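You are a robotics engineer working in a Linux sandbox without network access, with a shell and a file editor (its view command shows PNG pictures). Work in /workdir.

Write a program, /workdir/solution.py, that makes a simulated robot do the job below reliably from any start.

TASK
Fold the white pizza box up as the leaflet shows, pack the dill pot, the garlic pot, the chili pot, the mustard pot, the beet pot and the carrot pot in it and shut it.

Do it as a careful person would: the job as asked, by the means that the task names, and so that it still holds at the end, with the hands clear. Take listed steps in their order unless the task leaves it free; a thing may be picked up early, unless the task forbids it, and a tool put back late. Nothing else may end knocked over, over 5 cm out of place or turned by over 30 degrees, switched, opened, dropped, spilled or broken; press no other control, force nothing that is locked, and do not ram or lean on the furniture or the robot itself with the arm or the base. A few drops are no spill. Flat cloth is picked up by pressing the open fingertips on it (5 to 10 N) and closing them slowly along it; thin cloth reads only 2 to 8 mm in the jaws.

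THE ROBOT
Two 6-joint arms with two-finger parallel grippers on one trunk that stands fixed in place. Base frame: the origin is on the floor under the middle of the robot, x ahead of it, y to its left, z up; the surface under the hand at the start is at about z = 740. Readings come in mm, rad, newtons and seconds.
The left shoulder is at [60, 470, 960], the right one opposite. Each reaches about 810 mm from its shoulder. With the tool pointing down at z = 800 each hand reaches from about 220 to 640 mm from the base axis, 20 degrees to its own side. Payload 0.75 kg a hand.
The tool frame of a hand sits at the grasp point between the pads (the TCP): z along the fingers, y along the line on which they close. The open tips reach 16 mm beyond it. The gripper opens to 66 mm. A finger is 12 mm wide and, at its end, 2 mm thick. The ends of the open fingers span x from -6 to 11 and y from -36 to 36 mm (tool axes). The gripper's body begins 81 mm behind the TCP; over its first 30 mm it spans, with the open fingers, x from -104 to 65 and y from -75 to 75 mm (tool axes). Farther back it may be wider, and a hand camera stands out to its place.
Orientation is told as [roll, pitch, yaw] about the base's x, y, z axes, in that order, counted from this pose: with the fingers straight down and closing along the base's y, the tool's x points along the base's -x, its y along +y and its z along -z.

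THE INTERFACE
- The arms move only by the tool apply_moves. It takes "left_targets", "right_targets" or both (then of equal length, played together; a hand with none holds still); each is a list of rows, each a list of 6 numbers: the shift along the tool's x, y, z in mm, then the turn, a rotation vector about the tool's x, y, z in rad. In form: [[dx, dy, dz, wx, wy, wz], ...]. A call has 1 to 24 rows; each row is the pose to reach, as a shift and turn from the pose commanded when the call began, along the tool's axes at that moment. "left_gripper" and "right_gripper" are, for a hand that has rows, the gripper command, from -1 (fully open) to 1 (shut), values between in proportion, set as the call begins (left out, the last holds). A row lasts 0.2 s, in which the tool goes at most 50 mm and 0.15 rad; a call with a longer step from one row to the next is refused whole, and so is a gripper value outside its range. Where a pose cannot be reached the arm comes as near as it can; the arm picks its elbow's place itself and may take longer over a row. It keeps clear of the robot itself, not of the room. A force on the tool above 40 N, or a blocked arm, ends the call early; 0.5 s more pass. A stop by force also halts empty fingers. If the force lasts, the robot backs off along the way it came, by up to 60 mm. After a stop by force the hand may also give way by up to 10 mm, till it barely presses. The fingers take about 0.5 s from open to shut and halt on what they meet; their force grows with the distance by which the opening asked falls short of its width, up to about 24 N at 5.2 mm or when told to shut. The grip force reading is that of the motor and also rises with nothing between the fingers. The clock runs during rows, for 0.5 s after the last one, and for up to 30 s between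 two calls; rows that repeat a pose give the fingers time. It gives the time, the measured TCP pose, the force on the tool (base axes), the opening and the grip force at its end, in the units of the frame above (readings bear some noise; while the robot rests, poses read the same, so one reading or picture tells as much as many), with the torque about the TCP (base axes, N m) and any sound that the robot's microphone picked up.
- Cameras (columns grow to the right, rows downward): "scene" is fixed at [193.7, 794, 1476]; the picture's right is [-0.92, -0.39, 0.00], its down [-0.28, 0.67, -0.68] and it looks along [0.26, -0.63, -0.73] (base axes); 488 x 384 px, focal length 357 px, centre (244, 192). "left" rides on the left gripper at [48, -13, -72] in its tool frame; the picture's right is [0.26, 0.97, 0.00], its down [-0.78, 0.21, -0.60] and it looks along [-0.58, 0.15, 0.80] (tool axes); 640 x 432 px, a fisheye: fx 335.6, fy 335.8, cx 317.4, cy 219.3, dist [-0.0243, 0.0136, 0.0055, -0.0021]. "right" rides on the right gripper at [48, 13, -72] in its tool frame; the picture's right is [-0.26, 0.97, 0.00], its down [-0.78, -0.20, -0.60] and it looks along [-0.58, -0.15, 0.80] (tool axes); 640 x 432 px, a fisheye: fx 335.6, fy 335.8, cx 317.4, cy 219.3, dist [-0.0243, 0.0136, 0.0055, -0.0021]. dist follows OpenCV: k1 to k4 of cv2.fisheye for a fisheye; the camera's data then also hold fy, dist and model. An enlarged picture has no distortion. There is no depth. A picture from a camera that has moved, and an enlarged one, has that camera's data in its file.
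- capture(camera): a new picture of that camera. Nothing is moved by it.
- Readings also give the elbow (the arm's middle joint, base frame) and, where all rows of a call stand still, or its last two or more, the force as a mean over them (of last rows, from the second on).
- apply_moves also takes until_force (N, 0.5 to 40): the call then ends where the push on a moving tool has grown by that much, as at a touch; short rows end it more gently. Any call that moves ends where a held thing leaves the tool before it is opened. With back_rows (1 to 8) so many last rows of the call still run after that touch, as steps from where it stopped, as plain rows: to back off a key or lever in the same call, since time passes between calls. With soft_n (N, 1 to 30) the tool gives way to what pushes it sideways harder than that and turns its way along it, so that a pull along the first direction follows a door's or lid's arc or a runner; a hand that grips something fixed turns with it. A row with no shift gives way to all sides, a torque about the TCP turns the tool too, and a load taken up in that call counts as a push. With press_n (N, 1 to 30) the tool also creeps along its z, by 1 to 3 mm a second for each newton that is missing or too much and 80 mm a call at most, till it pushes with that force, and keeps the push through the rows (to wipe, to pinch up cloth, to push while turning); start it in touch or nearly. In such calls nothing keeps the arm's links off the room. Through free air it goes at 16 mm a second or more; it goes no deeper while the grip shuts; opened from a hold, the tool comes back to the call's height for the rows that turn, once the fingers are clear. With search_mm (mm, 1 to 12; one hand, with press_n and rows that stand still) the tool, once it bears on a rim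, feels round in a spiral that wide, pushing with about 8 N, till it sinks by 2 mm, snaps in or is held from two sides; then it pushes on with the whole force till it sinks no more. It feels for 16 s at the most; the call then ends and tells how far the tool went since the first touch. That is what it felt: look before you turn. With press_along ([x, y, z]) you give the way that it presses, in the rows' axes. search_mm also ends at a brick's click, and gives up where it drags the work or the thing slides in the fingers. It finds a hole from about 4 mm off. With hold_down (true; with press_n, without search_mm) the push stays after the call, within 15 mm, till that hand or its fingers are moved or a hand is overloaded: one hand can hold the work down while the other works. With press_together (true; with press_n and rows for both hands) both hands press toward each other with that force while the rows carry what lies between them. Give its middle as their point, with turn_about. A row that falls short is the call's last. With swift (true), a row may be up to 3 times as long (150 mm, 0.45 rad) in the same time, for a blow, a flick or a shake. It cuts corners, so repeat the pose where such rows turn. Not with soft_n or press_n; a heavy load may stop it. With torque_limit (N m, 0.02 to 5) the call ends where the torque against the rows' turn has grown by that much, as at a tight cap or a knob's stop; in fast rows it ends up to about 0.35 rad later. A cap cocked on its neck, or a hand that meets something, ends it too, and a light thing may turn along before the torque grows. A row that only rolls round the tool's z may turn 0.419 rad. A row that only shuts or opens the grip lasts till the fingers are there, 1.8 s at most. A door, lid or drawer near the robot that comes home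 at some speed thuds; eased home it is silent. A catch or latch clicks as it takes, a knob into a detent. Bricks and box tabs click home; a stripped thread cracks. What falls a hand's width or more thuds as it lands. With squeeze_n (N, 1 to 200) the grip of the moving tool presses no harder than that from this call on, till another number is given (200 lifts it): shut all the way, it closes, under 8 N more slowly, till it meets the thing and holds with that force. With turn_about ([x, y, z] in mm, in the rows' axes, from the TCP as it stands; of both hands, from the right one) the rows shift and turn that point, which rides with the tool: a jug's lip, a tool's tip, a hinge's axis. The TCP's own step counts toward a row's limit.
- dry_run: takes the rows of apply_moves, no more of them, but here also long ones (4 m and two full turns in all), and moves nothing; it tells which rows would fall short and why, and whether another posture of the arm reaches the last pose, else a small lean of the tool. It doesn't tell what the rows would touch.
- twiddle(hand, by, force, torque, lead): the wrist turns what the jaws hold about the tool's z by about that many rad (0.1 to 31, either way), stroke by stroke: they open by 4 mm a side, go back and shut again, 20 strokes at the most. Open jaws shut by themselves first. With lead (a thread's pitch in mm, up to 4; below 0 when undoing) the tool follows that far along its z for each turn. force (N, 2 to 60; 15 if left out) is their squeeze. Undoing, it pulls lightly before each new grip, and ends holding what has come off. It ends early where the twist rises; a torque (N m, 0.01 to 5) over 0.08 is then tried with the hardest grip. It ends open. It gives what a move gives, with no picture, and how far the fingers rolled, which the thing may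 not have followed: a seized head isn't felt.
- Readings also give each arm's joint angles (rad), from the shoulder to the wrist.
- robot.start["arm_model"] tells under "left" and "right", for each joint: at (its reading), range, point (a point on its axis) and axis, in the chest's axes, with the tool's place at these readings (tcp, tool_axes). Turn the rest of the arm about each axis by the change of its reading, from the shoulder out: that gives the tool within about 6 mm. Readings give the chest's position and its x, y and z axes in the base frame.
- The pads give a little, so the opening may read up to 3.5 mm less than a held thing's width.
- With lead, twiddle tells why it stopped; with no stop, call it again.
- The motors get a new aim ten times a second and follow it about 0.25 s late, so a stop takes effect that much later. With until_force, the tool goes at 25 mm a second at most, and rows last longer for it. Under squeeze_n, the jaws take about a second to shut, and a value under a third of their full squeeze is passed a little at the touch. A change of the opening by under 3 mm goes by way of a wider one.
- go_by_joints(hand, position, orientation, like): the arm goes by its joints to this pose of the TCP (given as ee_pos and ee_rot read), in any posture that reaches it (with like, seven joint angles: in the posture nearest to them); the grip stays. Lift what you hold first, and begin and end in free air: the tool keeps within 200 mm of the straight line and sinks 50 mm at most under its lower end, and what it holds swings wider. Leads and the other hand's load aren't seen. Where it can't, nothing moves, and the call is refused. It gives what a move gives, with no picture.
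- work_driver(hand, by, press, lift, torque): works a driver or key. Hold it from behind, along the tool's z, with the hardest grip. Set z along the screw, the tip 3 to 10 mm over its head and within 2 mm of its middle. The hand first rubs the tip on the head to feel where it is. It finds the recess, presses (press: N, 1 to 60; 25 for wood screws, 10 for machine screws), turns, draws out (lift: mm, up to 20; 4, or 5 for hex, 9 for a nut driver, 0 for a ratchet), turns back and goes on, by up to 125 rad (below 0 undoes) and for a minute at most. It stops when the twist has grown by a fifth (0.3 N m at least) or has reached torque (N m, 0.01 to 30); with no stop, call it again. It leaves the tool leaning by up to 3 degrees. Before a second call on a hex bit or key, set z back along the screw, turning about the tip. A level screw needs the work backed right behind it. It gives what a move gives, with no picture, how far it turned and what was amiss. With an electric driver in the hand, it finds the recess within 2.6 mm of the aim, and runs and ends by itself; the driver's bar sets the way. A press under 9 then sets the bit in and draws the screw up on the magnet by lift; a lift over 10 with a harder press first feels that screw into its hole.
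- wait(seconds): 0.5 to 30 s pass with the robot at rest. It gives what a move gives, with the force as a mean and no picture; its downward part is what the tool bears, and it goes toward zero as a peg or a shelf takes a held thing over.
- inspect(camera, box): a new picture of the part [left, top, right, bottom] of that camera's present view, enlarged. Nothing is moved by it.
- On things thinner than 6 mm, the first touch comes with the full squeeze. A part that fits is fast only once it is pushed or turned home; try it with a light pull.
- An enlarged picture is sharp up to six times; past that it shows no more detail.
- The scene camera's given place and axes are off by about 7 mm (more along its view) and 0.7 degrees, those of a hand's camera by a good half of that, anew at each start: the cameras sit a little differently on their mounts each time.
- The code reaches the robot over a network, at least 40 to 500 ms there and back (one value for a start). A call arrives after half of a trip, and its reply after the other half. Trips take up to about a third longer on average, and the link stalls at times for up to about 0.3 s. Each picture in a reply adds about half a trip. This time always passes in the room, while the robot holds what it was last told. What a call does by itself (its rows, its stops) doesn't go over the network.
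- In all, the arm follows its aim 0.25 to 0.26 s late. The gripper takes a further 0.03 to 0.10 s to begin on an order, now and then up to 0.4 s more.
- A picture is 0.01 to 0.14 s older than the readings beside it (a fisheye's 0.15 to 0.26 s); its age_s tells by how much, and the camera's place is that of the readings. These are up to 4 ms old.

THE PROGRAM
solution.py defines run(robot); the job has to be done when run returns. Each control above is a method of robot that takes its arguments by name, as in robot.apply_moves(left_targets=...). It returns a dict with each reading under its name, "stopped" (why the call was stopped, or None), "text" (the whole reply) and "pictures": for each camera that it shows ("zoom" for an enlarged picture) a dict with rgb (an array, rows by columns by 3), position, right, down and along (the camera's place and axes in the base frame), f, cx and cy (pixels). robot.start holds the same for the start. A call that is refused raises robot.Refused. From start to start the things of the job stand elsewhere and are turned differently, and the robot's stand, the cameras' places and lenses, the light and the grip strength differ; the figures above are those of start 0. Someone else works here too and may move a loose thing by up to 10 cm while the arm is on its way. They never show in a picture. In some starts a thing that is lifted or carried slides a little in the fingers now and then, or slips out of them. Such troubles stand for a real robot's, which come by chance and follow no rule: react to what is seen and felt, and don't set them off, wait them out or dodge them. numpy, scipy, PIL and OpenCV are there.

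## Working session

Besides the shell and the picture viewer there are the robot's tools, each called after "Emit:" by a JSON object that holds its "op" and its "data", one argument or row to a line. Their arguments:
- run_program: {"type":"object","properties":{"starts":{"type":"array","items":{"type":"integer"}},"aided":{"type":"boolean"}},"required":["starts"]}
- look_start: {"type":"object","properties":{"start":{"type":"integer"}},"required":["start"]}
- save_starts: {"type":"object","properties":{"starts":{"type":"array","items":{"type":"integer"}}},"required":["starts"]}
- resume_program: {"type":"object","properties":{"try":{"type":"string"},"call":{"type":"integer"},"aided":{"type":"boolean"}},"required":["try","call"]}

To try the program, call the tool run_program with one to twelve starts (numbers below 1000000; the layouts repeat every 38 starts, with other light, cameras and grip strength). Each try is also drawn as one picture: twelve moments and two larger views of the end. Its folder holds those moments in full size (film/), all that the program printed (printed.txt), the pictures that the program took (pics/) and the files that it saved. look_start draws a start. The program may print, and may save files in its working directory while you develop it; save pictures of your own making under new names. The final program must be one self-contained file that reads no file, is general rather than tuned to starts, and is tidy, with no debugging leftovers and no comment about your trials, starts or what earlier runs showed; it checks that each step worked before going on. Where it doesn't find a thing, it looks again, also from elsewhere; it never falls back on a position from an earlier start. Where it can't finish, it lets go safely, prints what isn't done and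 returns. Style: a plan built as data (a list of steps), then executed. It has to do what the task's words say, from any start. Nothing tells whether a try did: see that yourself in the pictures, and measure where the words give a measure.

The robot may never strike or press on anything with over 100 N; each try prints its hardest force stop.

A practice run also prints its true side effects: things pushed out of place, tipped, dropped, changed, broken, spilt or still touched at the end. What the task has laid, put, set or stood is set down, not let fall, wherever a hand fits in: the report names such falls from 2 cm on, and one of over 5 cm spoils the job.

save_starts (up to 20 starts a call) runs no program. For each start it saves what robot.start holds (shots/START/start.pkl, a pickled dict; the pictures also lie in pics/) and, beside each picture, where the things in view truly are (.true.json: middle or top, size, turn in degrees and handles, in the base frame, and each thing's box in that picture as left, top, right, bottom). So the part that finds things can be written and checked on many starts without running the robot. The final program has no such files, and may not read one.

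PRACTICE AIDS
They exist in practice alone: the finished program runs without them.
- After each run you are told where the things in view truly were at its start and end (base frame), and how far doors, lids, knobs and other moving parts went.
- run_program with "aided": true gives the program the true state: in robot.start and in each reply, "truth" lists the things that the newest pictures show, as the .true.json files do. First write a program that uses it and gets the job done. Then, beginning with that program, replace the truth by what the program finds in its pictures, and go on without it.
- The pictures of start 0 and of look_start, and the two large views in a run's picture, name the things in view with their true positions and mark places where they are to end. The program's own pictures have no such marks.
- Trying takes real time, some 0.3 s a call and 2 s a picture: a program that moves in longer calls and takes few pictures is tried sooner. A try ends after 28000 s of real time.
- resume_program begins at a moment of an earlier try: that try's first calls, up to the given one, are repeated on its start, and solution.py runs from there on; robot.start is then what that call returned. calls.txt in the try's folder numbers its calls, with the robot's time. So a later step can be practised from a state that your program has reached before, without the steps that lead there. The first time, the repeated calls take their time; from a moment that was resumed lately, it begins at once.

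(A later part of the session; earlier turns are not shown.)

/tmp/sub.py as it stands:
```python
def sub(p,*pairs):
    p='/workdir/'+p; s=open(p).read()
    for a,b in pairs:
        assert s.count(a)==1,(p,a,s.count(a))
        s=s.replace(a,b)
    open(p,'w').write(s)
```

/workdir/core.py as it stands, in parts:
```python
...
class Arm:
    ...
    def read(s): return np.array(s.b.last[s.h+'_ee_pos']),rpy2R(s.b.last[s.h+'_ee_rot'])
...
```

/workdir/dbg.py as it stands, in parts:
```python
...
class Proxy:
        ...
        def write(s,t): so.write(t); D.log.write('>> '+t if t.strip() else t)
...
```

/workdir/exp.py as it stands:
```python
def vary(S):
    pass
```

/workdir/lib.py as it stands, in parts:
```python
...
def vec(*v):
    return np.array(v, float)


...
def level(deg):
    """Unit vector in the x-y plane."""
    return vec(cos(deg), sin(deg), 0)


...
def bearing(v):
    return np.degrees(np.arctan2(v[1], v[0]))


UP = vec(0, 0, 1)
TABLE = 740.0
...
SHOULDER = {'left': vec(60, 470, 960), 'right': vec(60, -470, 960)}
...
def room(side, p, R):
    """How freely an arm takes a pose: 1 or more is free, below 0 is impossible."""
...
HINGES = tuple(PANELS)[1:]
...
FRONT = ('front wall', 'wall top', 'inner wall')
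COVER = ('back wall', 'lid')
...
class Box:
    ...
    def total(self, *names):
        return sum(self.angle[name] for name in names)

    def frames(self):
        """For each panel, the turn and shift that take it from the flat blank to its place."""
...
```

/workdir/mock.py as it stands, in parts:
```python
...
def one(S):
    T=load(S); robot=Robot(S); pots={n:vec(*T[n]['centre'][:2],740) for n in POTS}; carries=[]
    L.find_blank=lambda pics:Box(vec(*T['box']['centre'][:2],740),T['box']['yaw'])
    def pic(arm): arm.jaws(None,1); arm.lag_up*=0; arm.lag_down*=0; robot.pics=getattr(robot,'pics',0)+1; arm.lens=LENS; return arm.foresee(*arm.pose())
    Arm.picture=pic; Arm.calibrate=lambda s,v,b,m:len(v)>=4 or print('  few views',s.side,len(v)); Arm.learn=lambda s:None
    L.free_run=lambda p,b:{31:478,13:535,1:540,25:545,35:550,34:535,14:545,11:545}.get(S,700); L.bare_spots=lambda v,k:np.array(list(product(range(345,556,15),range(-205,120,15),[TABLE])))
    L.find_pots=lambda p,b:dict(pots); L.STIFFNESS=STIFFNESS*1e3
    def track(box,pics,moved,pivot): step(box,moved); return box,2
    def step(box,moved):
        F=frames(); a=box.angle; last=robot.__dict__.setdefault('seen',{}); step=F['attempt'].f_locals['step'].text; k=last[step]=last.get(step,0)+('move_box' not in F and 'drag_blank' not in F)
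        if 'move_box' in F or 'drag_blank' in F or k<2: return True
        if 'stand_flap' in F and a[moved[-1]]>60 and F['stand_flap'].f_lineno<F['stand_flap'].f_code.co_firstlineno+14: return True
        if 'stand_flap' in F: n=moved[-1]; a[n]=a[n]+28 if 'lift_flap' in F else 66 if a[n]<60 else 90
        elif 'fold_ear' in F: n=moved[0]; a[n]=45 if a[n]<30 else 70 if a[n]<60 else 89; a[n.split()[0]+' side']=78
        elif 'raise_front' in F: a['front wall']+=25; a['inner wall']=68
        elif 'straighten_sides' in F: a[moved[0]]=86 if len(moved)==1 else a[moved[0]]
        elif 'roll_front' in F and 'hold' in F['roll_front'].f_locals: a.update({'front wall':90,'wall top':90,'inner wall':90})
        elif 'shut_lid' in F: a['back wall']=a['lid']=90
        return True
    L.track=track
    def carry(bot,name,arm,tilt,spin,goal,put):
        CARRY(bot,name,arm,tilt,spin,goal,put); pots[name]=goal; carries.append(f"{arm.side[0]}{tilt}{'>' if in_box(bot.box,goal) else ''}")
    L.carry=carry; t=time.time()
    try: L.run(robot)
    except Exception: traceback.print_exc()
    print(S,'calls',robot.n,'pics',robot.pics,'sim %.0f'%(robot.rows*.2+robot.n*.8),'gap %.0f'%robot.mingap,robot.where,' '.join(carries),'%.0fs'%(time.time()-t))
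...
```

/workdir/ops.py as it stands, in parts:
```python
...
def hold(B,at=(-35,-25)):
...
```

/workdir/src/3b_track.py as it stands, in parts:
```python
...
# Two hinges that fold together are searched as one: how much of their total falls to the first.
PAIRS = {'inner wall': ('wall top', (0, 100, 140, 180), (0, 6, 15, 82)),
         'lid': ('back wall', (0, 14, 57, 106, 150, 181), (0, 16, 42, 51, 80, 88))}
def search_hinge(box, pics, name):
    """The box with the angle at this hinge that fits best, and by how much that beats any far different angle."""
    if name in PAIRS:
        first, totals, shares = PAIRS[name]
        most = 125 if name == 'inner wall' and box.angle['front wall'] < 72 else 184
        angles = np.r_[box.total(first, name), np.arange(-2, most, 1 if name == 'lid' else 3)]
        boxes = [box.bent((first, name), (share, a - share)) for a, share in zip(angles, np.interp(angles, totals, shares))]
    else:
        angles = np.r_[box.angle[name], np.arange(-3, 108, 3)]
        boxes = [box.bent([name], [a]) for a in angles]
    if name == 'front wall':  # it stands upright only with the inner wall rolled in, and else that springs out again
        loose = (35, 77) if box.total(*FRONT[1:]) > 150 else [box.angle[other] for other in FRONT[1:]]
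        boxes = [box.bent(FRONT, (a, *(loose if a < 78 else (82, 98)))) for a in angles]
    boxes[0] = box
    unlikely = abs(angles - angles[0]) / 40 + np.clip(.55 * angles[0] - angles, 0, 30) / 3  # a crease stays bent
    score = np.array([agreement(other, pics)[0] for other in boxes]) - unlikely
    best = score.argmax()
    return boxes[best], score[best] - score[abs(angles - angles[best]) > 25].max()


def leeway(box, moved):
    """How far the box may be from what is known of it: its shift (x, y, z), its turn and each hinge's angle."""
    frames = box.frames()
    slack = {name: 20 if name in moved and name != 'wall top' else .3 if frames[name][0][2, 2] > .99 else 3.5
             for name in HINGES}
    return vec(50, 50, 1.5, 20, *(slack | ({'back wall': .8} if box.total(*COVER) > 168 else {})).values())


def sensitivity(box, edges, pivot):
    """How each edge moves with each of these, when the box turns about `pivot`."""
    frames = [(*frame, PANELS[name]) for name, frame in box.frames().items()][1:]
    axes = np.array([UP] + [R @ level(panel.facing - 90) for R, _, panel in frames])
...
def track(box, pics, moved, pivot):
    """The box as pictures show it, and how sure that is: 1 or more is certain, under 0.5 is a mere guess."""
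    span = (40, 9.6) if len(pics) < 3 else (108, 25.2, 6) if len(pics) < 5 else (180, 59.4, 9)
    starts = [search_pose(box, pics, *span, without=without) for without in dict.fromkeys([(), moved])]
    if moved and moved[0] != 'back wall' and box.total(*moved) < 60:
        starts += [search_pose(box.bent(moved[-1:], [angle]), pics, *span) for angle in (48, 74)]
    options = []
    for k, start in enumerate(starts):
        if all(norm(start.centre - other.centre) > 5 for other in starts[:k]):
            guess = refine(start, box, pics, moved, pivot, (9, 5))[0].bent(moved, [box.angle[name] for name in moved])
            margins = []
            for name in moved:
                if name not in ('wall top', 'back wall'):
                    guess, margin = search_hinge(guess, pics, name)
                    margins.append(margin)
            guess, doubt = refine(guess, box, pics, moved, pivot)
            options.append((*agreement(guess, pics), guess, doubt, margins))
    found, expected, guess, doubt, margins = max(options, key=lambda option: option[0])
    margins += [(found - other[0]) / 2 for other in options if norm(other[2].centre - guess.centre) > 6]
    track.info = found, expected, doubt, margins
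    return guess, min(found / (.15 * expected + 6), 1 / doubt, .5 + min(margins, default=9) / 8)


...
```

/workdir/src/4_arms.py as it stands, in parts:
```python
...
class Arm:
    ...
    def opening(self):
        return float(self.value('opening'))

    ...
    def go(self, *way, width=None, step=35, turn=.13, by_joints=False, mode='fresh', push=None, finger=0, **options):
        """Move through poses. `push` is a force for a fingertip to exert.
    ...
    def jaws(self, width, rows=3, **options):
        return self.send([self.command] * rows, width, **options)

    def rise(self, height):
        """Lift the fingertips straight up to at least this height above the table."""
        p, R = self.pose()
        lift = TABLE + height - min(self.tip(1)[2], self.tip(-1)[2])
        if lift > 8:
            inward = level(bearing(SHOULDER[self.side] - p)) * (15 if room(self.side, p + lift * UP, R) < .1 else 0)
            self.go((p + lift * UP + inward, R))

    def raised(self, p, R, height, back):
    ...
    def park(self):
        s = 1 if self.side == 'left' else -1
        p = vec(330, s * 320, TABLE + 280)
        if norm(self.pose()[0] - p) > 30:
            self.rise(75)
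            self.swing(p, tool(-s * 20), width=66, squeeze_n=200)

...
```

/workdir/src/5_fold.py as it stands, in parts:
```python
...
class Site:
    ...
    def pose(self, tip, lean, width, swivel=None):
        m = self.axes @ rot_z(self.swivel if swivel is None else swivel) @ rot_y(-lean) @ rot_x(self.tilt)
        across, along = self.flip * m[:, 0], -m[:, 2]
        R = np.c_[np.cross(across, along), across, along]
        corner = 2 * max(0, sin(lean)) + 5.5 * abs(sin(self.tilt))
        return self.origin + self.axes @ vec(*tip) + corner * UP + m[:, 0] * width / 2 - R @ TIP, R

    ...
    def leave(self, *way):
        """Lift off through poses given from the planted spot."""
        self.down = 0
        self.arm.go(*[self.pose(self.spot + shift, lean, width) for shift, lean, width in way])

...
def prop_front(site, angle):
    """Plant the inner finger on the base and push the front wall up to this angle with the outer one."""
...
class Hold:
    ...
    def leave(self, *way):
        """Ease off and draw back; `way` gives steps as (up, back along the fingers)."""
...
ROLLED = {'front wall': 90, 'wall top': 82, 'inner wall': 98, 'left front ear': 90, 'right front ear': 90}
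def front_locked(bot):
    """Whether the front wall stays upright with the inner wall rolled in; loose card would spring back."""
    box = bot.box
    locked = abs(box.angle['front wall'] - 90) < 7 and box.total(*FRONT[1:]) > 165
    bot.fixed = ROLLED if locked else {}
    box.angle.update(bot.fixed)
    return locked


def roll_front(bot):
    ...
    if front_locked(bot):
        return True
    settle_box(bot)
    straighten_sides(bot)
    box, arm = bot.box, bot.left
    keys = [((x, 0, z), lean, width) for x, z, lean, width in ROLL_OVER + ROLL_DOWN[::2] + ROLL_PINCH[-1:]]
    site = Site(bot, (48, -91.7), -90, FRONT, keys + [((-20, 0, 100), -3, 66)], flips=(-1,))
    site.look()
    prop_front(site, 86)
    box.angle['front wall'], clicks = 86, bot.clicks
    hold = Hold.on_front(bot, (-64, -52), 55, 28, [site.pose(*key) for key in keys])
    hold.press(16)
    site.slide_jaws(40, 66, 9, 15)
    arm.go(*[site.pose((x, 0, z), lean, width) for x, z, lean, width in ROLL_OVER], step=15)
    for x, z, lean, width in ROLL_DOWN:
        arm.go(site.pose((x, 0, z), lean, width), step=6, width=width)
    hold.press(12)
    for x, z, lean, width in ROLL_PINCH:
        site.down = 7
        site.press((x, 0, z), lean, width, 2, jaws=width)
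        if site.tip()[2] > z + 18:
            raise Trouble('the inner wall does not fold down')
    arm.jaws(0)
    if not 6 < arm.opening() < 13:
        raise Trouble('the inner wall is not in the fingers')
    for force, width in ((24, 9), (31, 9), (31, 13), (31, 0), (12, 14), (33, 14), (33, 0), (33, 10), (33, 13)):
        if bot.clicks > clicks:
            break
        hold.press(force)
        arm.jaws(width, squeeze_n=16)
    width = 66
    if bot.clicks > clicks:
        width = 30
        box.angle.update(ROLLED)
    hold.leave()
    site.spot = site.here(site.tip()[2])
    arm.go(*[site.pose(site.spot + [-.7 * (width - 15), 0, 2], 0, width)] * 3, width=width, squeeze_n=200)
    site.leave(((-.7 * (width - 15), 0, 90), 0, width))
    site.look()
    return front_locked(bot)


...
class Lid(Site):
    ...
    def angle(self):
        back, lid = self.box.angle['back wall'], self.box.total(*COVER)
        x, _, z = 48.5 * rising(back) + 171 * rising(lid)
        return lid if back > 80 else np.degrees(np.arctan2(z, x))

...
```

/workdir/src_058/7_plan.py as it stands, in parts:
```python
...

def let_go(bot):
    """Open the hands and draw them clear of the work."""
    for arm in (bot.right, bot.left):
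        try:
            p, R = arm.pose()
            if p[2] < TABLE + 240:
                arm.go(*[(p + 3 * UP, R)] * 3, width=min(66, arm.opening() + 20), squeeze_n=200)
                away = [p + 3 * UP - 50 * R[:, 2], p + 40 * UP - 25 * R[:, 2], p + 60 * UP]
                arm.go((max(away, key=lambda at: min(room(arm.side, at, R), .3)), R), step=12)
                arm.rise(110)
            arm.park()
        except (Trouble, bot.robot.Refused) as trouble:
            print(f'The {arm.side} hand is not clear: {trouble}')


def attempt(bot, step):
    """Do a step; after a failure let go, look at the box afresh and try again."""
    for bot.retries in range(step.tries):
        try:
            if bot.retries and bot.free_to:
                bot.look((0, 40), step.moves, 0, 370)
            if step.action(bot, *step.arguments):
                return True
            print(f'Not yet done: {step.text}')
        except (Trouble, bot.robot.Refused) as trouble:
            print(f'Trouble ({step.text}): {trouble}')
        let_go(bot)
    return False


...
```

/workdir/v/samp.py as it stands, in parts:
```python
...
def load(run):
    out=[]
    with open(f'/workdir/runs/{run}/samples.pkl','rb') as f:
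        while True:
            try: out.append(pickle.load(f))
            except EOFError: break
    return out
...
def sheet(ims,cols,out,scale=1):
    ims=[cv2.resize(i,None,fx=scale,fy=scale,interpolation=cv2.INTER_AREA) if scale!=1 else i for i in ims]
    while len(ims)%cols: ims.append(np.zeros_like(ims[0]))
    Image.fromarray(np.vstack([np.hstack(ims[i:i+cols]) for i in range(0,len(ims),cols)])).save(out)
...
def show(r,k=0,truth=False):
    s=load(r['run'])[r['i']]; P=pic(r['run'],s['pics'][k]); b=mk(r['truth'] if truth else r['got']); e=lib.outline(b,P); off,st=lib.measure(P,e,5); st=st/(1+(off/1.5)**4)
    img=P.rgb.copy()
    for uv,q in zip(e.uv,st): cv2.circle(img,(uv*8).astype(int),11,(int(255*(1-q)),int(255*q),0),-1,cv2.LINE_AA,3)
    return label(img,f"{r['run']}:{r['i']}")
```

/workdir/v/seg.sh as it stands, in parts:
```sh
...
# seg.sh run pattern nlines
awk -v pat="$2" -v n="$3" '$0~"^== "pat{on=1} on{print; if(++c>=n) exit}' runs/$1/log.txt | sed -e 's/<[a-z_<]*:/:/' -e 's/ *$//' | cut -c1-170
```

View /tmp/a.png

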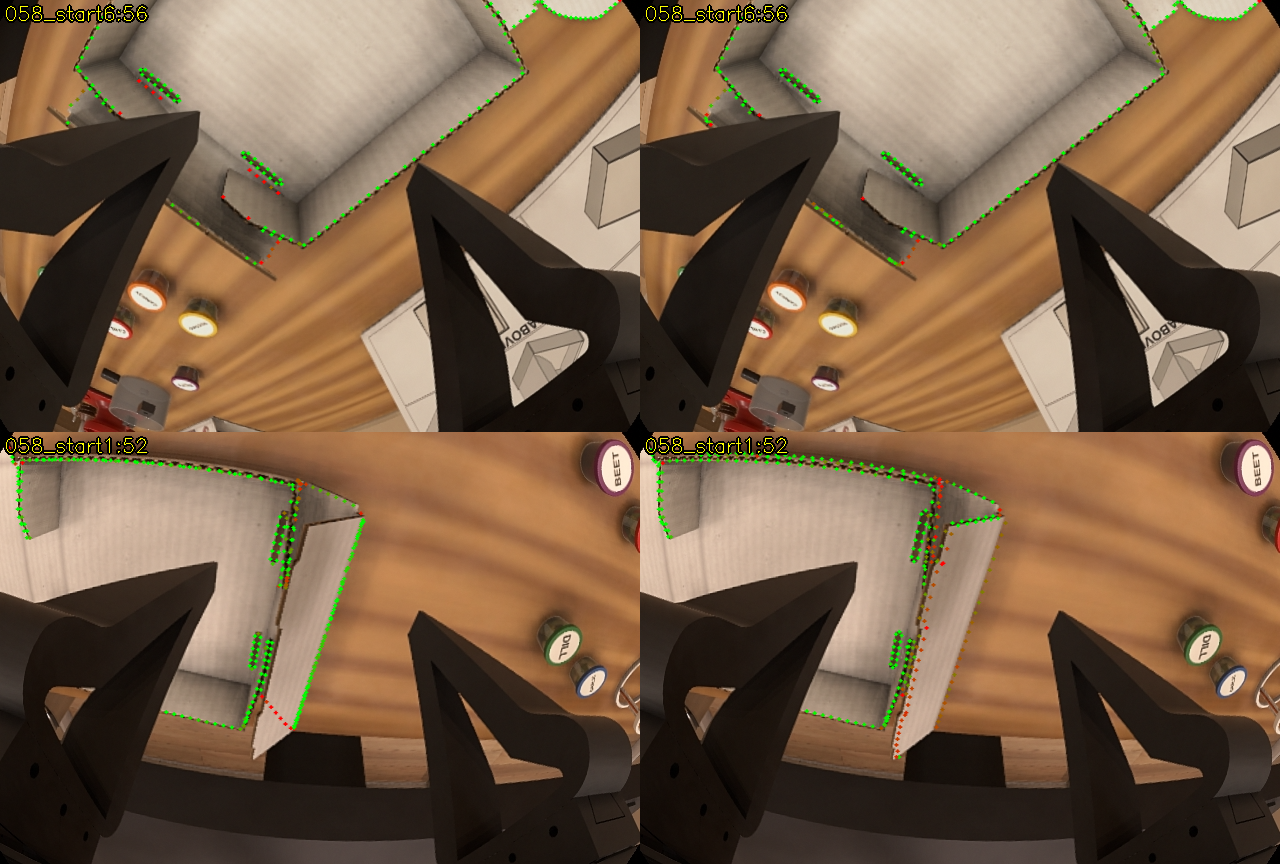

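```bash
cd /workdir; python - <<'E'
import sys; sys.path.insert(0,'/tmp')
from sub import sub
sub('src/3b_track.py',("""        most = 125 if name == 'inner wall' and box.angle['front wall'] < 72 else 184
        angles = np.r_[box.total(first, name), np.arange(-2, most, 1 if name == 'lid' else 3)]
""","""        angles = np.r_[box.total(first, name), np.arange(-2, 184) if name == 'lid' else np.arange(-2, 125, 3)]
"""),("PAIRS = {'inner wall': ('wall top', (0, 100, 140, 180), (0, 6, 15, 82)),","PAIRS = {'inner wall': ('wall top', (0, 76, 100, 124), (0, 3, 22, 44)),"),
("""                if name not in ('wall top', 'back wall'):
""","""                if name not in ('wall top', 'back wall') and (name != 'inner wall' or guess.angle['front wall'] < 78):
"""),("""    slack = {name: 20 if name in moved and name != 'wall top' else .3 if frames[name][0][2, 2] > .99 else 3.5
             for name in HINGES}
    return vec(50, 50, 1.5, 20, *(slack | ({'back wall': .8} if box.total(*COVER) > 168 else {})).values())
""","""    slack = {name: 20 if name in moved and name != 'wall top' else .3 if frames[name][0][2, 2] > .99 else 3.5
             for name in HINGES}
    if box.angle['front wall'] > 78:
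        slack['inner wall'] = 3.5
    if box.total(*COVER) > 168:
        slack['back wall'] = .8
    return vec(50, 50, 1.5, 20, *slack.values())
"""))
sub('src/5_fold.py',('''    """Whether the front wall stays upright with the inner wall rolled in; loose card would spring back."""
    box = bot.box
    locked = abs(box.angle['front wall'] - 90) < 7 and box.total(*FRONT[1:]) > 165
    bot.fixed = ROLLED if locked else {}
    box.angle.update(bot.fixed)
''','''    """Whether the tabs have clicked and the front wall stays upright; loose card would spring back."""
    locked = abs(bot.box.angle['front wall'] - 90) < 7 and (bot.clicks > 0 or bot.retries > 1)
    bot.fixed = ROLLED if locked else {}
    bot.box.angle.update(bot.fixed)
'''),("box.angle['front wall'], clicks = 86, bot.clicks","box.angle['front wall'], bot.clicks = 86, 0"),
("""        if bot.clicks > clicks:
            break""","""        if bot.clicks:
            break"""),("""    width = 66
    if bot.clicks > clicks:
        width = 30
        box.angle.update(ROLLED)
    hold.leave()
""","""    box.angle.update(ROLLED)
    hold.leave()
    width = 30 if bot.clicks else 66
"""))
E
python build.py exp.py; time python v/ev.py '058_*' 'roll|front wall|crease'; python v/rep.py 7 25 x; python - <<'E'
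import pickle
for r in pickle.load(open('/tmp/ev.pkl','rb')):
    if 'front wall' in r['moved'] and (r['truth'][2]['front wall']>80 or r['got'][2]['front wall']>80 or r['truth'][2]['wall top']>25): print(r['run'][9:],r['i'],r['n'],'%.2f'%r['sure'],[round(r['got'][2][k]) for k in r['moved']],[round(r['truth'][2][k]) for k in r['moved']],[round(float(x),1) for x in (*r['info'][:3],*r['info'][3])])
E
time python v/ev.py '058_start[126]*' 'shut|back wall'; python v/rep.py 7 25 x
```

```text
crease the inner wall     66 pos [0.5 1.1 1.5] ang [0.2 0.9 2. ] fit 0.78 0.91 t 0.35 ok 1.00 why fit/sp/m [0, 0, 0]
fold up the front wall    38 pos [0.6 1.1 1.7] ang [0.6 3.2 6. ] fit 0.68 0.87 t 0.64 ok 1.00 why fit/sp/m [0, 0, 0]
roll the inner wall over  78 pos [0.6 1.1 2.2] ang [ 0.5  3.3 67.5] fit 0.51 0.85 t 0.37 ok 0.87 why fit/sp/m [3, 7, 3]
4
58/1:52 NO [-2.   0.5] iw74-24 fit 0.90 n236 sp0.3 m[41.1  1.1]
58/26:53 ok [ 0.1 -0. ] ls86-12 fit 0.69 n165 sp0.5 m[]
58/6:56 ok [-0.3  0.3] iw69+67 fit 0.85 n131 sp0.5 m[7.6 6.6]
58/6:62 ok [-0.1  0.1] fw55+7 iw76-6 fit 0.89 n147 sp0.5 m[30.7 22.8]
0 63 1 0.95 [89, 82, 98] [90, 82, 97] [22.9, 95.1, 1.1, 24.6]
0 64 2 1.41 [90, 82, 98] [90, 82, 97] [95.8, 212.7, 0.7, 55.9]
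1 54 1 2.44 [90, 82, 98] [90, 78, 101] [104.0, 193.8, 0.4, 20.4]
10 65 1 0.93 [90, 82, 98] [90, 79, 100] [28.8, 92.9, 1.1, 31.8]
10 66 2 1.46 [89, 82, 98] [90, 79, 100] [101.8, 240.7, 0.7, 49.8]
11 56 1 1.02 [89, 82, 98] [89, 82, 97] [29.3, 95.9, 1.0, 27.0]
16 55 1 0.93 [90, 82, 98] [90, 79, 100] [36.2, 101.8, 1.1, 30.5]
16 56 2 1.47 [90, 82, 98] [90, 79, 100] [116.2, 230.6, 0.7, 60.4]
18 52 1 0.97 [89, 82, 98] [90, 81, 98] [30.5, 95.7, 1.0, 28.2]
18 53 2 1.35 [89, 82, 98] [90, 81, 98] [89.9, 223.1, 0.7, 38.0]
19 54 1 1.88 [55, 36, 82] [54, 42, 76] [52.9, 116.6, 0.5, 19.2, 11.5]
19 55 2 2.76 [55, 39, 79] [54, 42, 76] [111.3, 228.6, 0.3, 29.0, 42.7]
23 57 1 0.97 [89, 82, 98] [89, 88, 91] [37.8, 101.1, 1.0, 28.9]
23 58 2 1.44 [90, 82, 98] [89, 88, 91] [123.4, 228.0, 0.7, 60.2]
26 58 1 0.48 [90, 82, 98] [90, 82, 98] [12.2, 75.9, 2.1, 27.7]
26 59 2 1.20 [92, 82, 98] [90, 82, 98] [69.6, 201.1, 0.8, 55.8]
6 58 1 0.95 [56, 42, 74] [55, 38, 77] [62.8, 120.1, 0.5, 3.6, 29.1, 22.0]
6 59 1 1.77 [62, 6, 104] [55, 38, 77] [109.7, 195.5, 0.3, 32.4, 10.1]
6 62 1 2.18 [62, 5, 102] [55, 38, 76] [79.4, 146.6, 0.5, 30.7, 22.8]
6 63 1 0.56 [89, 82, 98] [90, 78, 101] [25.2, 83.5, 1.8, 26.9]
6 64 2 1.25 [89, 82, 98] [90, 78, 101] [87.2, 206.5, 0.8, 39.3]
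fold up the back wall an  57 pos [1.3 2.9 3.7] ang [0.  3.  6.9] fit 0.37 0.66 t 1.61 ok 0.89 why fit/sp/m [23, 2, 1]
shut the lid              90 pos [1.6 2.9 7.7] ang [ 0.7  3.6 11.5] fit 0.45 0.82 t 2.20 ok 0.89 why fit/sp/m [28, 0, 0]
4
58/18:127 ok [-0.5 -0.3] l95-12 fit 0.73 n176 sp0.3 m[46.2]
58/19:124 ok [-0.6  7.6] bw88+9 fit 0.88 n149 sp0.4 m[41.2]
58/23:77 NO [ 3.2 46.9] bw36+50 l-0+144 fit 0.42 n86 sp3.0 m[3.]
58/23:78 NO [ 1.1 38.7] bw36+51 l-0+140 fit 0.37 n201 sp1.2 m[10.2]
real	0m44.568s
user	1m23.822s
sys	0m1.060s

real	3m25.014s
user	4m57.652s
sys	0m4.297s
```

```bash
cd /workdir; cat > /tmp/a.py <<'E'
import sys; sys.path.insert(0,'/workdir/v')
from samp import *
R=pickle.load(open('/tmp/ev.pkl','rb')); ims=[]
for r in R:
    if r['step'].startswith('shut') and r['truth'][2]['lid']>80: print(r['run'][9:],r['i'],r['n'],'%.2f'%r['sure'],[round(r['got'][2][k]+0.,1) for k in lib.COVER],[round(r['truth'][2][k]) for k in lib.COVER],end=' | ') if r['n']<3 else 0
for k in (('058_start18',127),('058_start23',77)):
    r=[r for r in R if (r['run'],r['i'])==k][0]; ims+=[show(r,r['n']-1),show(r,r['n']-1,truth=True)]; print(r['n'],[[round(r[q][2][n]) for n in lib.COVER] for q in ('prior','got','truth')])
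sheet(ims,2,'/tmp/a.png',1)
E
python /tmp/a.py | sed 's/np.float64//g'
```

```text
1 120 1 3.08 [(87.7), (93.9)] [88, 95] | 1 121 1 3.07 [(87.8), (94.1)] [88, 95] | 1 122 2 1.41 [(87.9), (93.6)] [88, 95] | 1 126 1 3.05 [(85.1), (96.5)] [88, 95] | 1 127 2 1.43 [(85.4), (95.7)] [88, 95] | 11 128 1 1.06 [(87.7), (93.5)] [88, 94] | 11 129 2 1.47 [(87.9), (93.5)] [88, 94] | 11 133 1 1.39 [(87.9), (93.2)] [88, 94] | 11 134 2 1.55 [(87.5), (94.1)] [88, 94] | 16 120 1 1.12 [(87.7), (93.2)] [88, 95] | 16 121 2 1.48 [(87.9), (93.9)] [88, 95] | 16 123 1 3.16 [(87.7), (94.0)] [88, 95] | 16 124 2 1.41 [(87.9), (94.0)] [88, 95] | 18 121 1 2.85 [(87.7), (94.0)] [88, 95] | 18 122 2 1.46 [(87.9), (93.2)] [88, 95] | 18 126 1 1.13 [(88.0), (92.9)] [88, 95] | 18 127 2 2.06 [(85.5), (85.1)] [88, 95] | 19 123 1 1.32 [(87.8), (92.8)] [88, 95] | 19 124 1 2.26 [(96.4), (85.2)] [88, 95] | 23 122 1 2.83 [(87.7), (93.9)] [88, 95] | 23 123 2 1.46 [(87.4), (94.2)] [88, 95] | 23 126 1 2.83 [(87.7), (94.0)] [88, 95] | 23 127 2 1.42 [(87.9), (93.9)] [88, 95] | 23 131 1 2.72 [(87.8), (94.0)] [88, 95] | 23 132 2 3.16 [(87.7), (94.2)] [88, 95] | 6 130 1 2.93 [(87.2), (94.5)] [88, 95] | 6 131 1 2.75 [(87.8), (93.9)] [88, 95] | 6 132 2 1.41 [(87.9), (94.5)] [88, 95] | 2 [[88, 93], [86, 85], [88, 95]]
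1 [[42, 15], [86, 93], [36, 0]]
```

View /tmp/a.png

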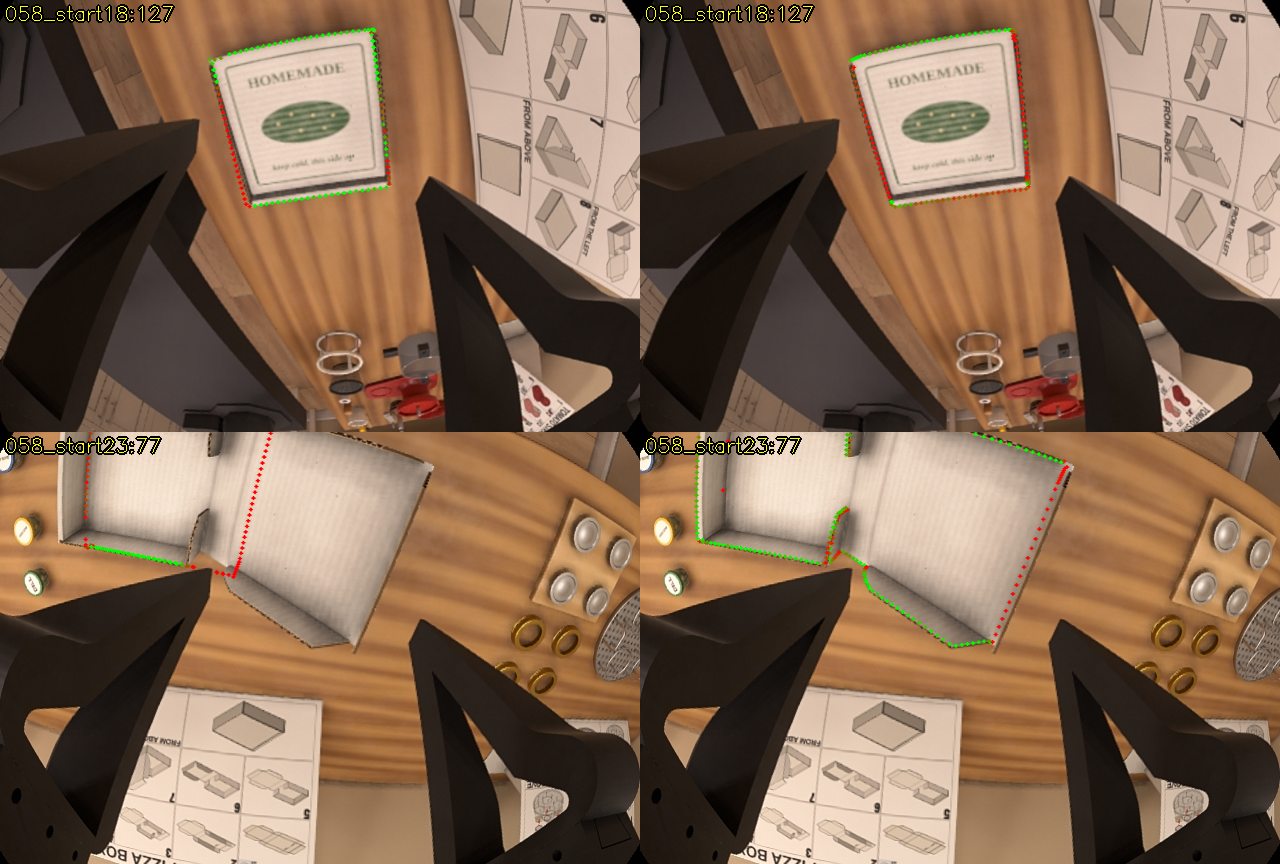

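```bash
cd /workdir; f(){ sed -e 's/<[a-z_<]*:/:/' runs/058_start$1/log.txt | cut -c1-190 | grep -B$3 -A$4 -m1 "$2"; echo; }; f 0 "cannot reach there" 7 2; f 6 "is not clear" 7 2;  f 6 "missed the box" 12 1; f 0 "inner wall is not in" 14 0; f 23 "inner wall is not in" 14 0
```

```text
56 swing: r 464 -87 179 w 60/0 F -4 -3 -1 
57 swing: r 516 -43 91 w 60/0 F -4 -4 0 
58 jaws: r 517 -43 90 w 60/0 F -0 -0 0 
59 POTS beet[524. -37.]e13
60 to: r 525 -33 55 w 60/0 F 1 1 0 
61 to: r 527 -32 59 w 60/0 F 2 2 0 
62 to: r 526 -37 48 w 60/0 F 4 3 -1 
>> Trouble (move pots out of the way): the right hand cannot reach there
63 let_go: r 527 -35 60 w 66/0 F -3 -2 -0 
64 let_go: r 516 -43 92 w 66/0 F 7 7 0 

1531 swing: l 325 322 265 w 66/0 F 2 -1 -0 
1532 swing: r 446 -168 216 w 60/0 F -4 -4 -1 
1533 swing: r 470 -45 93 w 60/0 F -3 -2 0 
1534 jaws: r 470 -45 93 w 60/0 F -1 -1 1 
1535 POTS must[487. -35.]e18
>> Trouble (pack the six pots): the mustard pot has moved out of reach
1536 let_go: r 470 -44 93 w 66/0 F -6 -4 -0 
>> The right hand is not clear: the right hand cannot reach there
1537 swing: l 375 241 285 w 66/0 F -3 3 -2 
1538 jaws: l 376 241 285 w 66/0 F -2 2 -2 

1693 swing: R -201 130 128 w 0/26 F -3 1 2 | 40 13 73 93 88 90 89 89 90 90 | -2 -3 -0  
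1694 to: R -169 113 65 w 0/25 F -3 1 1 | 40 13 73 93 88 90 89 89 90 90 | -2 -3 -0  
1695 to: R -168 112 67 w 0/26 F 2 -1 1 | 40 13 73 93 88 90 89 89 90 90 | -2 -3 -0  
1696 to: R -172 112 62 w 0/25 F 2 -1 -2 | 40 13 73 93 88 90 89 89 90 90 | -2 -3 -0  
1697 to: R -170 113 63 w 0/25 F 0 1 -1 | 40 13 73 93 88 90 89 89 90 90 | -2 -3 -0  
1698 __init__: R -168 115 55 w 0/26 F -3 1 2 | 40 13 73 93 88 90 89 89 90 90 | -2 -3 -0  
1699 press: R -174 119 34 w 0/26 F 1 0 0 | 40 13 73 93 88 90 89 89 90 90 | -1 -3 1  
1700 leave: R -174 117 35 w 0/26 F -2 1 -1 | 40 13 73 93 88 90 89 89 90 90 | -1 -3 1  
1701 leave: R -205 134 105 w 0/26 F 3 -0 -1 | 40 13 73 93 88 90 89 89 90 90 | -1 -3 1  
1702 swing: R -365 -55 213 w 66/0 F 3 -2 -3 | 40 13 73 93 88 90 89 89 90 90 | -1 -3 1  
1703 swing: R -566 -61 235 w 66/0 F 2 -2 -1 | 39 13 73 93 88 90 89 89 90 90 | -2 -4 1  
1704 swing: R -628 59 265 w 66/0 F 2 -2 0 | 39 13 73 93 88 90 89 89 90 90 | -2 -4 1  
>> Trouble (shut the lid): the right hand has missed the box
1705 swing: A -20 136 265 B 44 121 265 ph -0 w 66/0 F -1 -2 2 | 39 13 73 93 88 90 89 89 90 90 | -2 -4 1  

918 press: A -13 -0 4 B 28 -1 39 ph 40 w 54/0 F 2 2 6 | 91 5 99 93 93 81 82 | 1 1 0  
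919 press: A -14 -0 5 B 36 -1 46 ph 40 w 65/0 F 1 -1 6 | 91 5 99 93 94 81 82 | 1 1 0  
920 roll_front: A -58 2 95 B 8 2 95 ph 0 w 66/0 F 0 1 -3 | 91 6 99 93 94 81 82 | 1 1 0  
921 roll_front: A -29 1 89 B 19 1 89 ph -0 w 48/0 F -3 -3 0 | 91 6 99 93 94 81 82 | 1 1 0  
922 roll_front: A -29 -1 49 B 15 -1 49 ph 0 w 44/0 F 0 0 5 | 91 6 100 93 94 81 82 | 1 1 0  
923 roll_front: A -31 0 39 B 9 0 39 ph -0 w 40/0 F 1 -0 6 | 90 8 114 90 90 83 83 | 1 1 0  
924 press: A -42 -4 19 B -1 -4 18 ph -1 w 41/13 F -3 -1 1 | 89 3 120 89 89 84 84 | -4 2 -1 4 !! stopped in row 2 (left hand): the held thing left the tool; 
925 press: A -40 -1 22 B 0 -2 21 ph -1 w 40/21 F -4 0 -7 | 89 1 123 90 90 84 84 | -4 4 -1 7 
926 press: A -37 4 23 B 3 3 23 ph 0 w 40/21 F -4 -2 0 | 89 1 124 90 90 84 84 | -1 9 -2 7 
927 press: A -33 3 20 B 6 3 20 ph 0 w 39/20 F -4 -2 0 | 90 1 125 90 90 85 85 | 2 8 -1 6 
928 press: A -27 1 15 B 11 1 15 ph 1 w 38/22 F -3 -3 -1 | 90 1 127 90 90 85 85 | 7 6 -0 7 
929 press: A -26 1 14 B 11 1 14 ph 1 w 37/20 F -4 -2 1 | 90 2 128 90 90 85 85 | 8 6 -0 7 
930 press: A -26 1 13 B 11 1 14 ph 0 w 37/19 F -3 -3 0 | 90 2 128 90 90 85 85 | 8 6 0 7 
931 jaws: A -25 1 13 B 12 1 13 ph 0 w 36/22 F -3 -2 1 | 90 2 129 90 90 85 85 | 9 6 1 7 
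>> Trouble (roll the inner wall over until its tabs click): the inner wall is not in the fingers

903 press: A -14 -1 4 B 28 -1 39 ph 40 w 54/0 F 1 2 8 | 90 12 90 91 91 84 81 | 1 -2 -0  
904 press: A -14 -1 4 B 36 -1 46 ph 40 w 65/0 F 0 -1 9 | 91 12 90 91 91 84 81 | 1 -2 -0  
905 roll_front: A -58 -0 93 B 8 -1 93 ph 0 w 66/0 F 1 -1 -2 | 91 13 90 91 92 84 81 | 1 -2 -0  
906 roll_front: A -31 0 90 B 17 0 90 ph -0 w 48/0 F -3 -4 0 | 91 13 90 91 92 84 81 | 1 -2 -0  
907 roll_front: A -30 -1 51 B 14 -1 51 ph -0 w 44/0 F 0 1 2 | 91 13 90 91 92 84 81 | 1 -2 -0  
908 roll_front: A -28 -0 43 B 12 -0 43 ph 0 w 40/0 F 0 0 8 | 90 15 102 91 91 84 82 | 1 -2 -0  
909 press: R -16 -112 59 w 0/22 F 3 -1 13 | 91 16 104 92 91 83 82 | 1 -2 -0  
910 press: A -41 -4 19 B -1 -4 19 ph -1 w 40/17 F 1 2 1 | 90 8 120 90 90 84 84 | -5 -2 -1 7 
911 press: A -39 -4 17 B -1 -4 16 ph -1 w 38/28 F -1 -0 4 | 90 10 122 90 90 84 84 | -5 -2 -1 8 
912 press: A -36 -3 12 B -1 -4 11 ph -1 w 34/29 F -4 -4 2 | 90 16 124 90 90 85 85 | -5 -1 -1 9 
913 press: A -31 -3 7 B -2 -4 6 ph -1 w 30/28 F -4 -5 3 | 90 21 126 90 90 86 86 | -4 -1 -1 8 
914 press: A -31 -3 6 B -1 -3 6 ph -1 w 29/28 F -6 -8 7 | 90 20 127 90 90 86 86 | -3 -1 -1 8 
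915 press: A -31 -2 6 B -1 -3 6 ph -1 w 30/28 F -7 -6 7 | 90 20 127 90 90 86 86 | -3 -0 -1 7 
916 jaws: A -30 -2 6 B -1 -3 6 ph -1 w 29/27 F -5 -5 6 | 90 20 128 90 90 86 86 | -3 -0 -1 7 
>> Trouble (roll the inner wall over until its tabs click): the inner wall is not in the fingers
```

```bash
cd /workdir; for d in runs/05[358]_*; do echo -n "$(basename $d | cut -c2-3,10-): "; awk '/^== roll/{f=1;next} /^== fold up the right lid/{f=0} f' $d/log.txt | awk '/TRACK/&&/ls,rs|,ls/&&!a{match($0,/ls=[0-9]+/);l=substr($0,RSTART,RLENGTH);match($0,/rs=[0-9]+/);printf "[%s %s] ",l,substr($0,RSTART,RLENGTH);a=1} /straighten/&&/wait/{printf "S "} /roll_front/&&/ A -5[5-9]/{split($0,p,"|");printf "{%s} ",p[2]} /click, click/{printf "CLICK "} /^>> /{printf "%s; ",substr($0,50,60)}'; echo; done | grep "{"
```

```text
5312: S { 94 12 59 117 117 79 80 } bs click): the inner wall is not in the fingers; S bs click): the right hand cannot reach there; S bs click): the right hand met something; S { 91 6 53 94 93 80 77 } bs click): the inner wall is not in the fingers; abs click; fold up the right lid wing; fold up the left lid ; 
5313: S { 44 6 68 81 81 81 77 } bs click): the inner wall is not in the fingers; S bs click): the inner wall does not fold down; S { 92 7 53 101 99 80 78 } bs click): the inner wall is not in the fingers; S { 92 9 46 100 96 82 79 } bs click): the inner wall is not in the fingers; abs click; fold up the right lid wing; fold up the left lid ; 
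532: S S { 92 13 70 102 100 81 80 } CLICK 
5322: S { 93 15 79 110 111 81 81 } bs click): the inner wall is not in the fingers; S ts tabs click; S S { 93 9 36 114 100 82 69 } bs click): the inner wall is not in the fingers; S { 92 13 58 105 100 82 79 } CLICK 
5327: S { 94 8 78 110 110 79 79 } bs click): the inner wall is not in the fingers; bs click): the right hand met something; S S { 95 5 53 123 113 78 76 } bs click): the inner wall is not in the fingers; S { 95 8 68 120 120 78 78 } bs click): the inner wall is not in the fingers; abs click; fold up the right lid wing; fold up the left lid ; 
5330: S { 55 3 69 82 82 81 78 } bs click): the inner wall is not in the fingers; S { 93 5 53 108 104 81 79 } bs click): the inner wall does not fold down; S CLICK 
5331: S { 94 7 46 109 106 79 77 } bs click): the inner wall is not in the fingers; S { 58 7 65 82 80 80 77 } { 53 6 57 81 77 78 67 } { 53 6 57 81 77 78 67 } ts tabs click; S { 93 14 80 108 107 81 80 } ts tabs click; S { 88 52 55 91 91 84 84 } CLICK 
5336: S S { 94 8 62 118 114 79 79 } bs click): the inner wall does not fold down; S { 52 5 79 80 82 80 78 } bs click): the inner wall is not in the fingers; ts own way; S bs click): it found no way there; nothing moved; S bs click): the inner wall is not in the fingers; abs click; fold up the right lid wing; fold up the left lid ; 
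535: S bs click): the right hand cannot reach there; S { 92 5 54 102 98 81 78 } bs click): the inner wall is not in the fingers; S { 49 5 65 78 77 80 77 } bs click): the inner wall is not in the fingers; S bs click): the right hand met something; t something; abs click; fold up the right lid wing; fold up the left lid ; 
537: S S { 94 12 79 110 111 80 80 } bs click): the inner wall does not fold down; S { 87 9 91 89 95 80 80 } bs click): the inner wall is not in the fingers; S { 93 6 46 107 106 79 78 } ts tabs click; S S { 92 10 42 107 99 82 77 } bs click): the inner wall does not fold down; abs click; fold up the right lid wing; fold up the left lid ; 
538: S S { 94 3 68 117 117 80 80 } ts tabs click; S { 97 4 69 116 116 72 72 } bs click): the inner wall does not fold down; S { 94 7 84 113 114 79 79 } bs click): the inner wall does not fold down; bs click): the right hand met something; abs click; fold up the right lid wing; fold up the left lid ; 
5513: S S { 86 10 92 89 91 83 80 } CLICK 
5517: S S { 88 3 100 89 89 83 82 } CLICK 
552: S { 88 9 94 89 89 82 80 } CLICK 
5520: S S { 90 3 97 90 90 82 82 } bs click): the inner wall is not in the fingers; { 89 4 97 89 89 82 82 } CLICK bs click): the right hand met something; 
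5522: S S { 85 11 89 89 90 83 80 } CLICK 
5528: S S { 88 11 88 89 91 82 80 } CLICK 
553: S S { 90 4 96 90 90 81 80 } CLICK 
5531: S { 85 9 92 89 92 82 80 } CLICK 
5536: S { 88 12 89 89 89 83 80 } bs click): the right hand cannot reach there; { 82 46 68 88 84 85 85 } CLICK 
555: S bs click): the right hand cannot reach there; S { 90 11 90 90 90 84 80 } CLICK 
558: S S { 90 3 100 90 90 82 80 } CLICK 
580: [ls=83 rs=73] S { 91 6 99 93 94 81 82 } bs click): the inner wall is not in the fingers; S { 87 4 97 89 89 81 81 } CLICK 
581: [ls=86 rs=74] S { 90 3 96 90 90 83 82 } CLICK bs click): the robot is in its own way; ts own way; 
5810: [ls=86 rs=73] S { 82 14 92 88 88 84 82 } CLICK 
5811: [ls=85 rs=72] S { 90 3 97 90 90 83 81 } CLICK 
5816: [ls=78 rs=75] S S { 84 7 97 88 88 82 82 } CLICK 
5818: [ls=77 rs=73] S S { 86 3 98 89 89 84 82 } CLICK 
5823: [ls=85 rs=76] S { 91 13 90 91 92 84 81 } bs click): the inner wall is not in the fingers; S { 87 12 90 89 89 84 81 } CLICK 
5826: [ls=86 rs=72] S { 90 3 97 90 90 85 80 } CLICK 
586: [ls=85 rs=75] S { 90 14 93 90 91 84 81 } ts tabs click; { 84 46 70 89 89 84 84 } CLICK 
```

```bash
cd /workdir; python - <<'E'
import sys; sys.path.insert(0,'/tmp')
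from sub import sub
sub('src/5_fold.py',("    prop_front(site, 86)\n    box.angle['front wall'], bot.clicks = 86, 0","    prop_front(site, 84)\n    box.angle['front wall'], bot.clicks = 86, 0"))
s=open('src/7_plan.py').read()
old=s[s.index('def let_go('):s.index('def attempt(')]
new='''def let_go(bot):
    """Open the hands and draw them clear of the work."""
    for arm in (bot.right, bot.left):
        try:
            p, R = arm.pose()
            if p[2] < TABLE + 240:
                width = min(66, arm.opening() + 20)
                if room(arm.side, p + 3 * UP, R) > .1:
                    arm.go(*[(p + 3 * UP, R)] * 3, width=width, squeeze_n=200)
                else:
                    arm.jaws(width, squeeze_n=200)
                away = [p + 3 * UP - 50 * R[:, 2], p + 40 * UP - 25 * R[:, 2], p + 60 * UP]
                with suppress(Trouble):
                    arm.go((max(away, key=lambda at: min(room(arm.side, at, R), .3)), R), step=12)
                    arm.rise(110)
            arm.park()
        except (Trouble, bot.robot.Refused) as trouble:
            print(f'The {arm.side} hand is not clear: {trouble}')


'''
sub('src/7_plan.py',(old,new))
sub('src/4_arms.py',("""            inward = level(bearing(SHOULDER[self.side] - p)) * (15 if room(self.side, p + lift * UP, R) < .1 else 0)
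            self.go((p + lift * UP + inward, R))
""","""            above = [p + lift * UP + k * level(bearing(SHOULDER[self.side] - p)) for k in (0, 15, 30, 50)]
            self.go((max(above, key=lambda at: min(room(self.side, at, R), .1)), R))
"""))
s=open('mock.py').read()
s=s.replace("L.find_pots=lambda","L.find_things=lambda v,k:np.array([(600+.3*z,y,740+z,8) for z in range(0,300,20) for y in range(-100,330,14)],float); L.find_pots=lambda").replace("'hold' in F['roll_front'].f_locals: a.update({'front wall':90,'wall top':90,'inner wall':90})","'hold' in F['roll_front'].f_locals: a.update({'front wall':90,'wall top':90,'inner wall':90}); F['roll_front'].f_locals['bot'].clicks=2")
open('mock.py','w').write(s)
E
python build.py exp.py; time python mock.py 10 0 17 31 2>&1 | tail -20
```

```text
The box is folded, packed and shut.
10 calls 1113 pics 92 sim 2301 gap 35 ['roll_front', 'attempt'] r0 l0> r0 l0> r0 l0> r0 l0> r0 l0> r0 l0> 25s
The box is folded, packed and shut.
0 calls 1129 pics 95 sim 2308 gap 34 ['roll_front', 'attempt'] r20 r0 r0 l0> r0 l0> r0 l0> r0 l0> r0 l0> r0 l0> 26s
The box is folded, packed and shut.
17 calls 1121 pics 93 sim 2320 gap 19 ['roll_front', 'attempt'] r0 r0 l0> r0 l0> r0 l0> r0 l0> r28 l0> r0 l0> 26s
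The box is folded, packed and shut.
31 calls 1151 pics 96 sim 2394 gap 18 ['shut_lid', 'attempt'] r0 r0 l0> r0 l0> r0 l0> r28 l0> r0 l0> r28 l0> 26s
real	1m45.183s
user	1m44.763s
sys	0m0.210s
```

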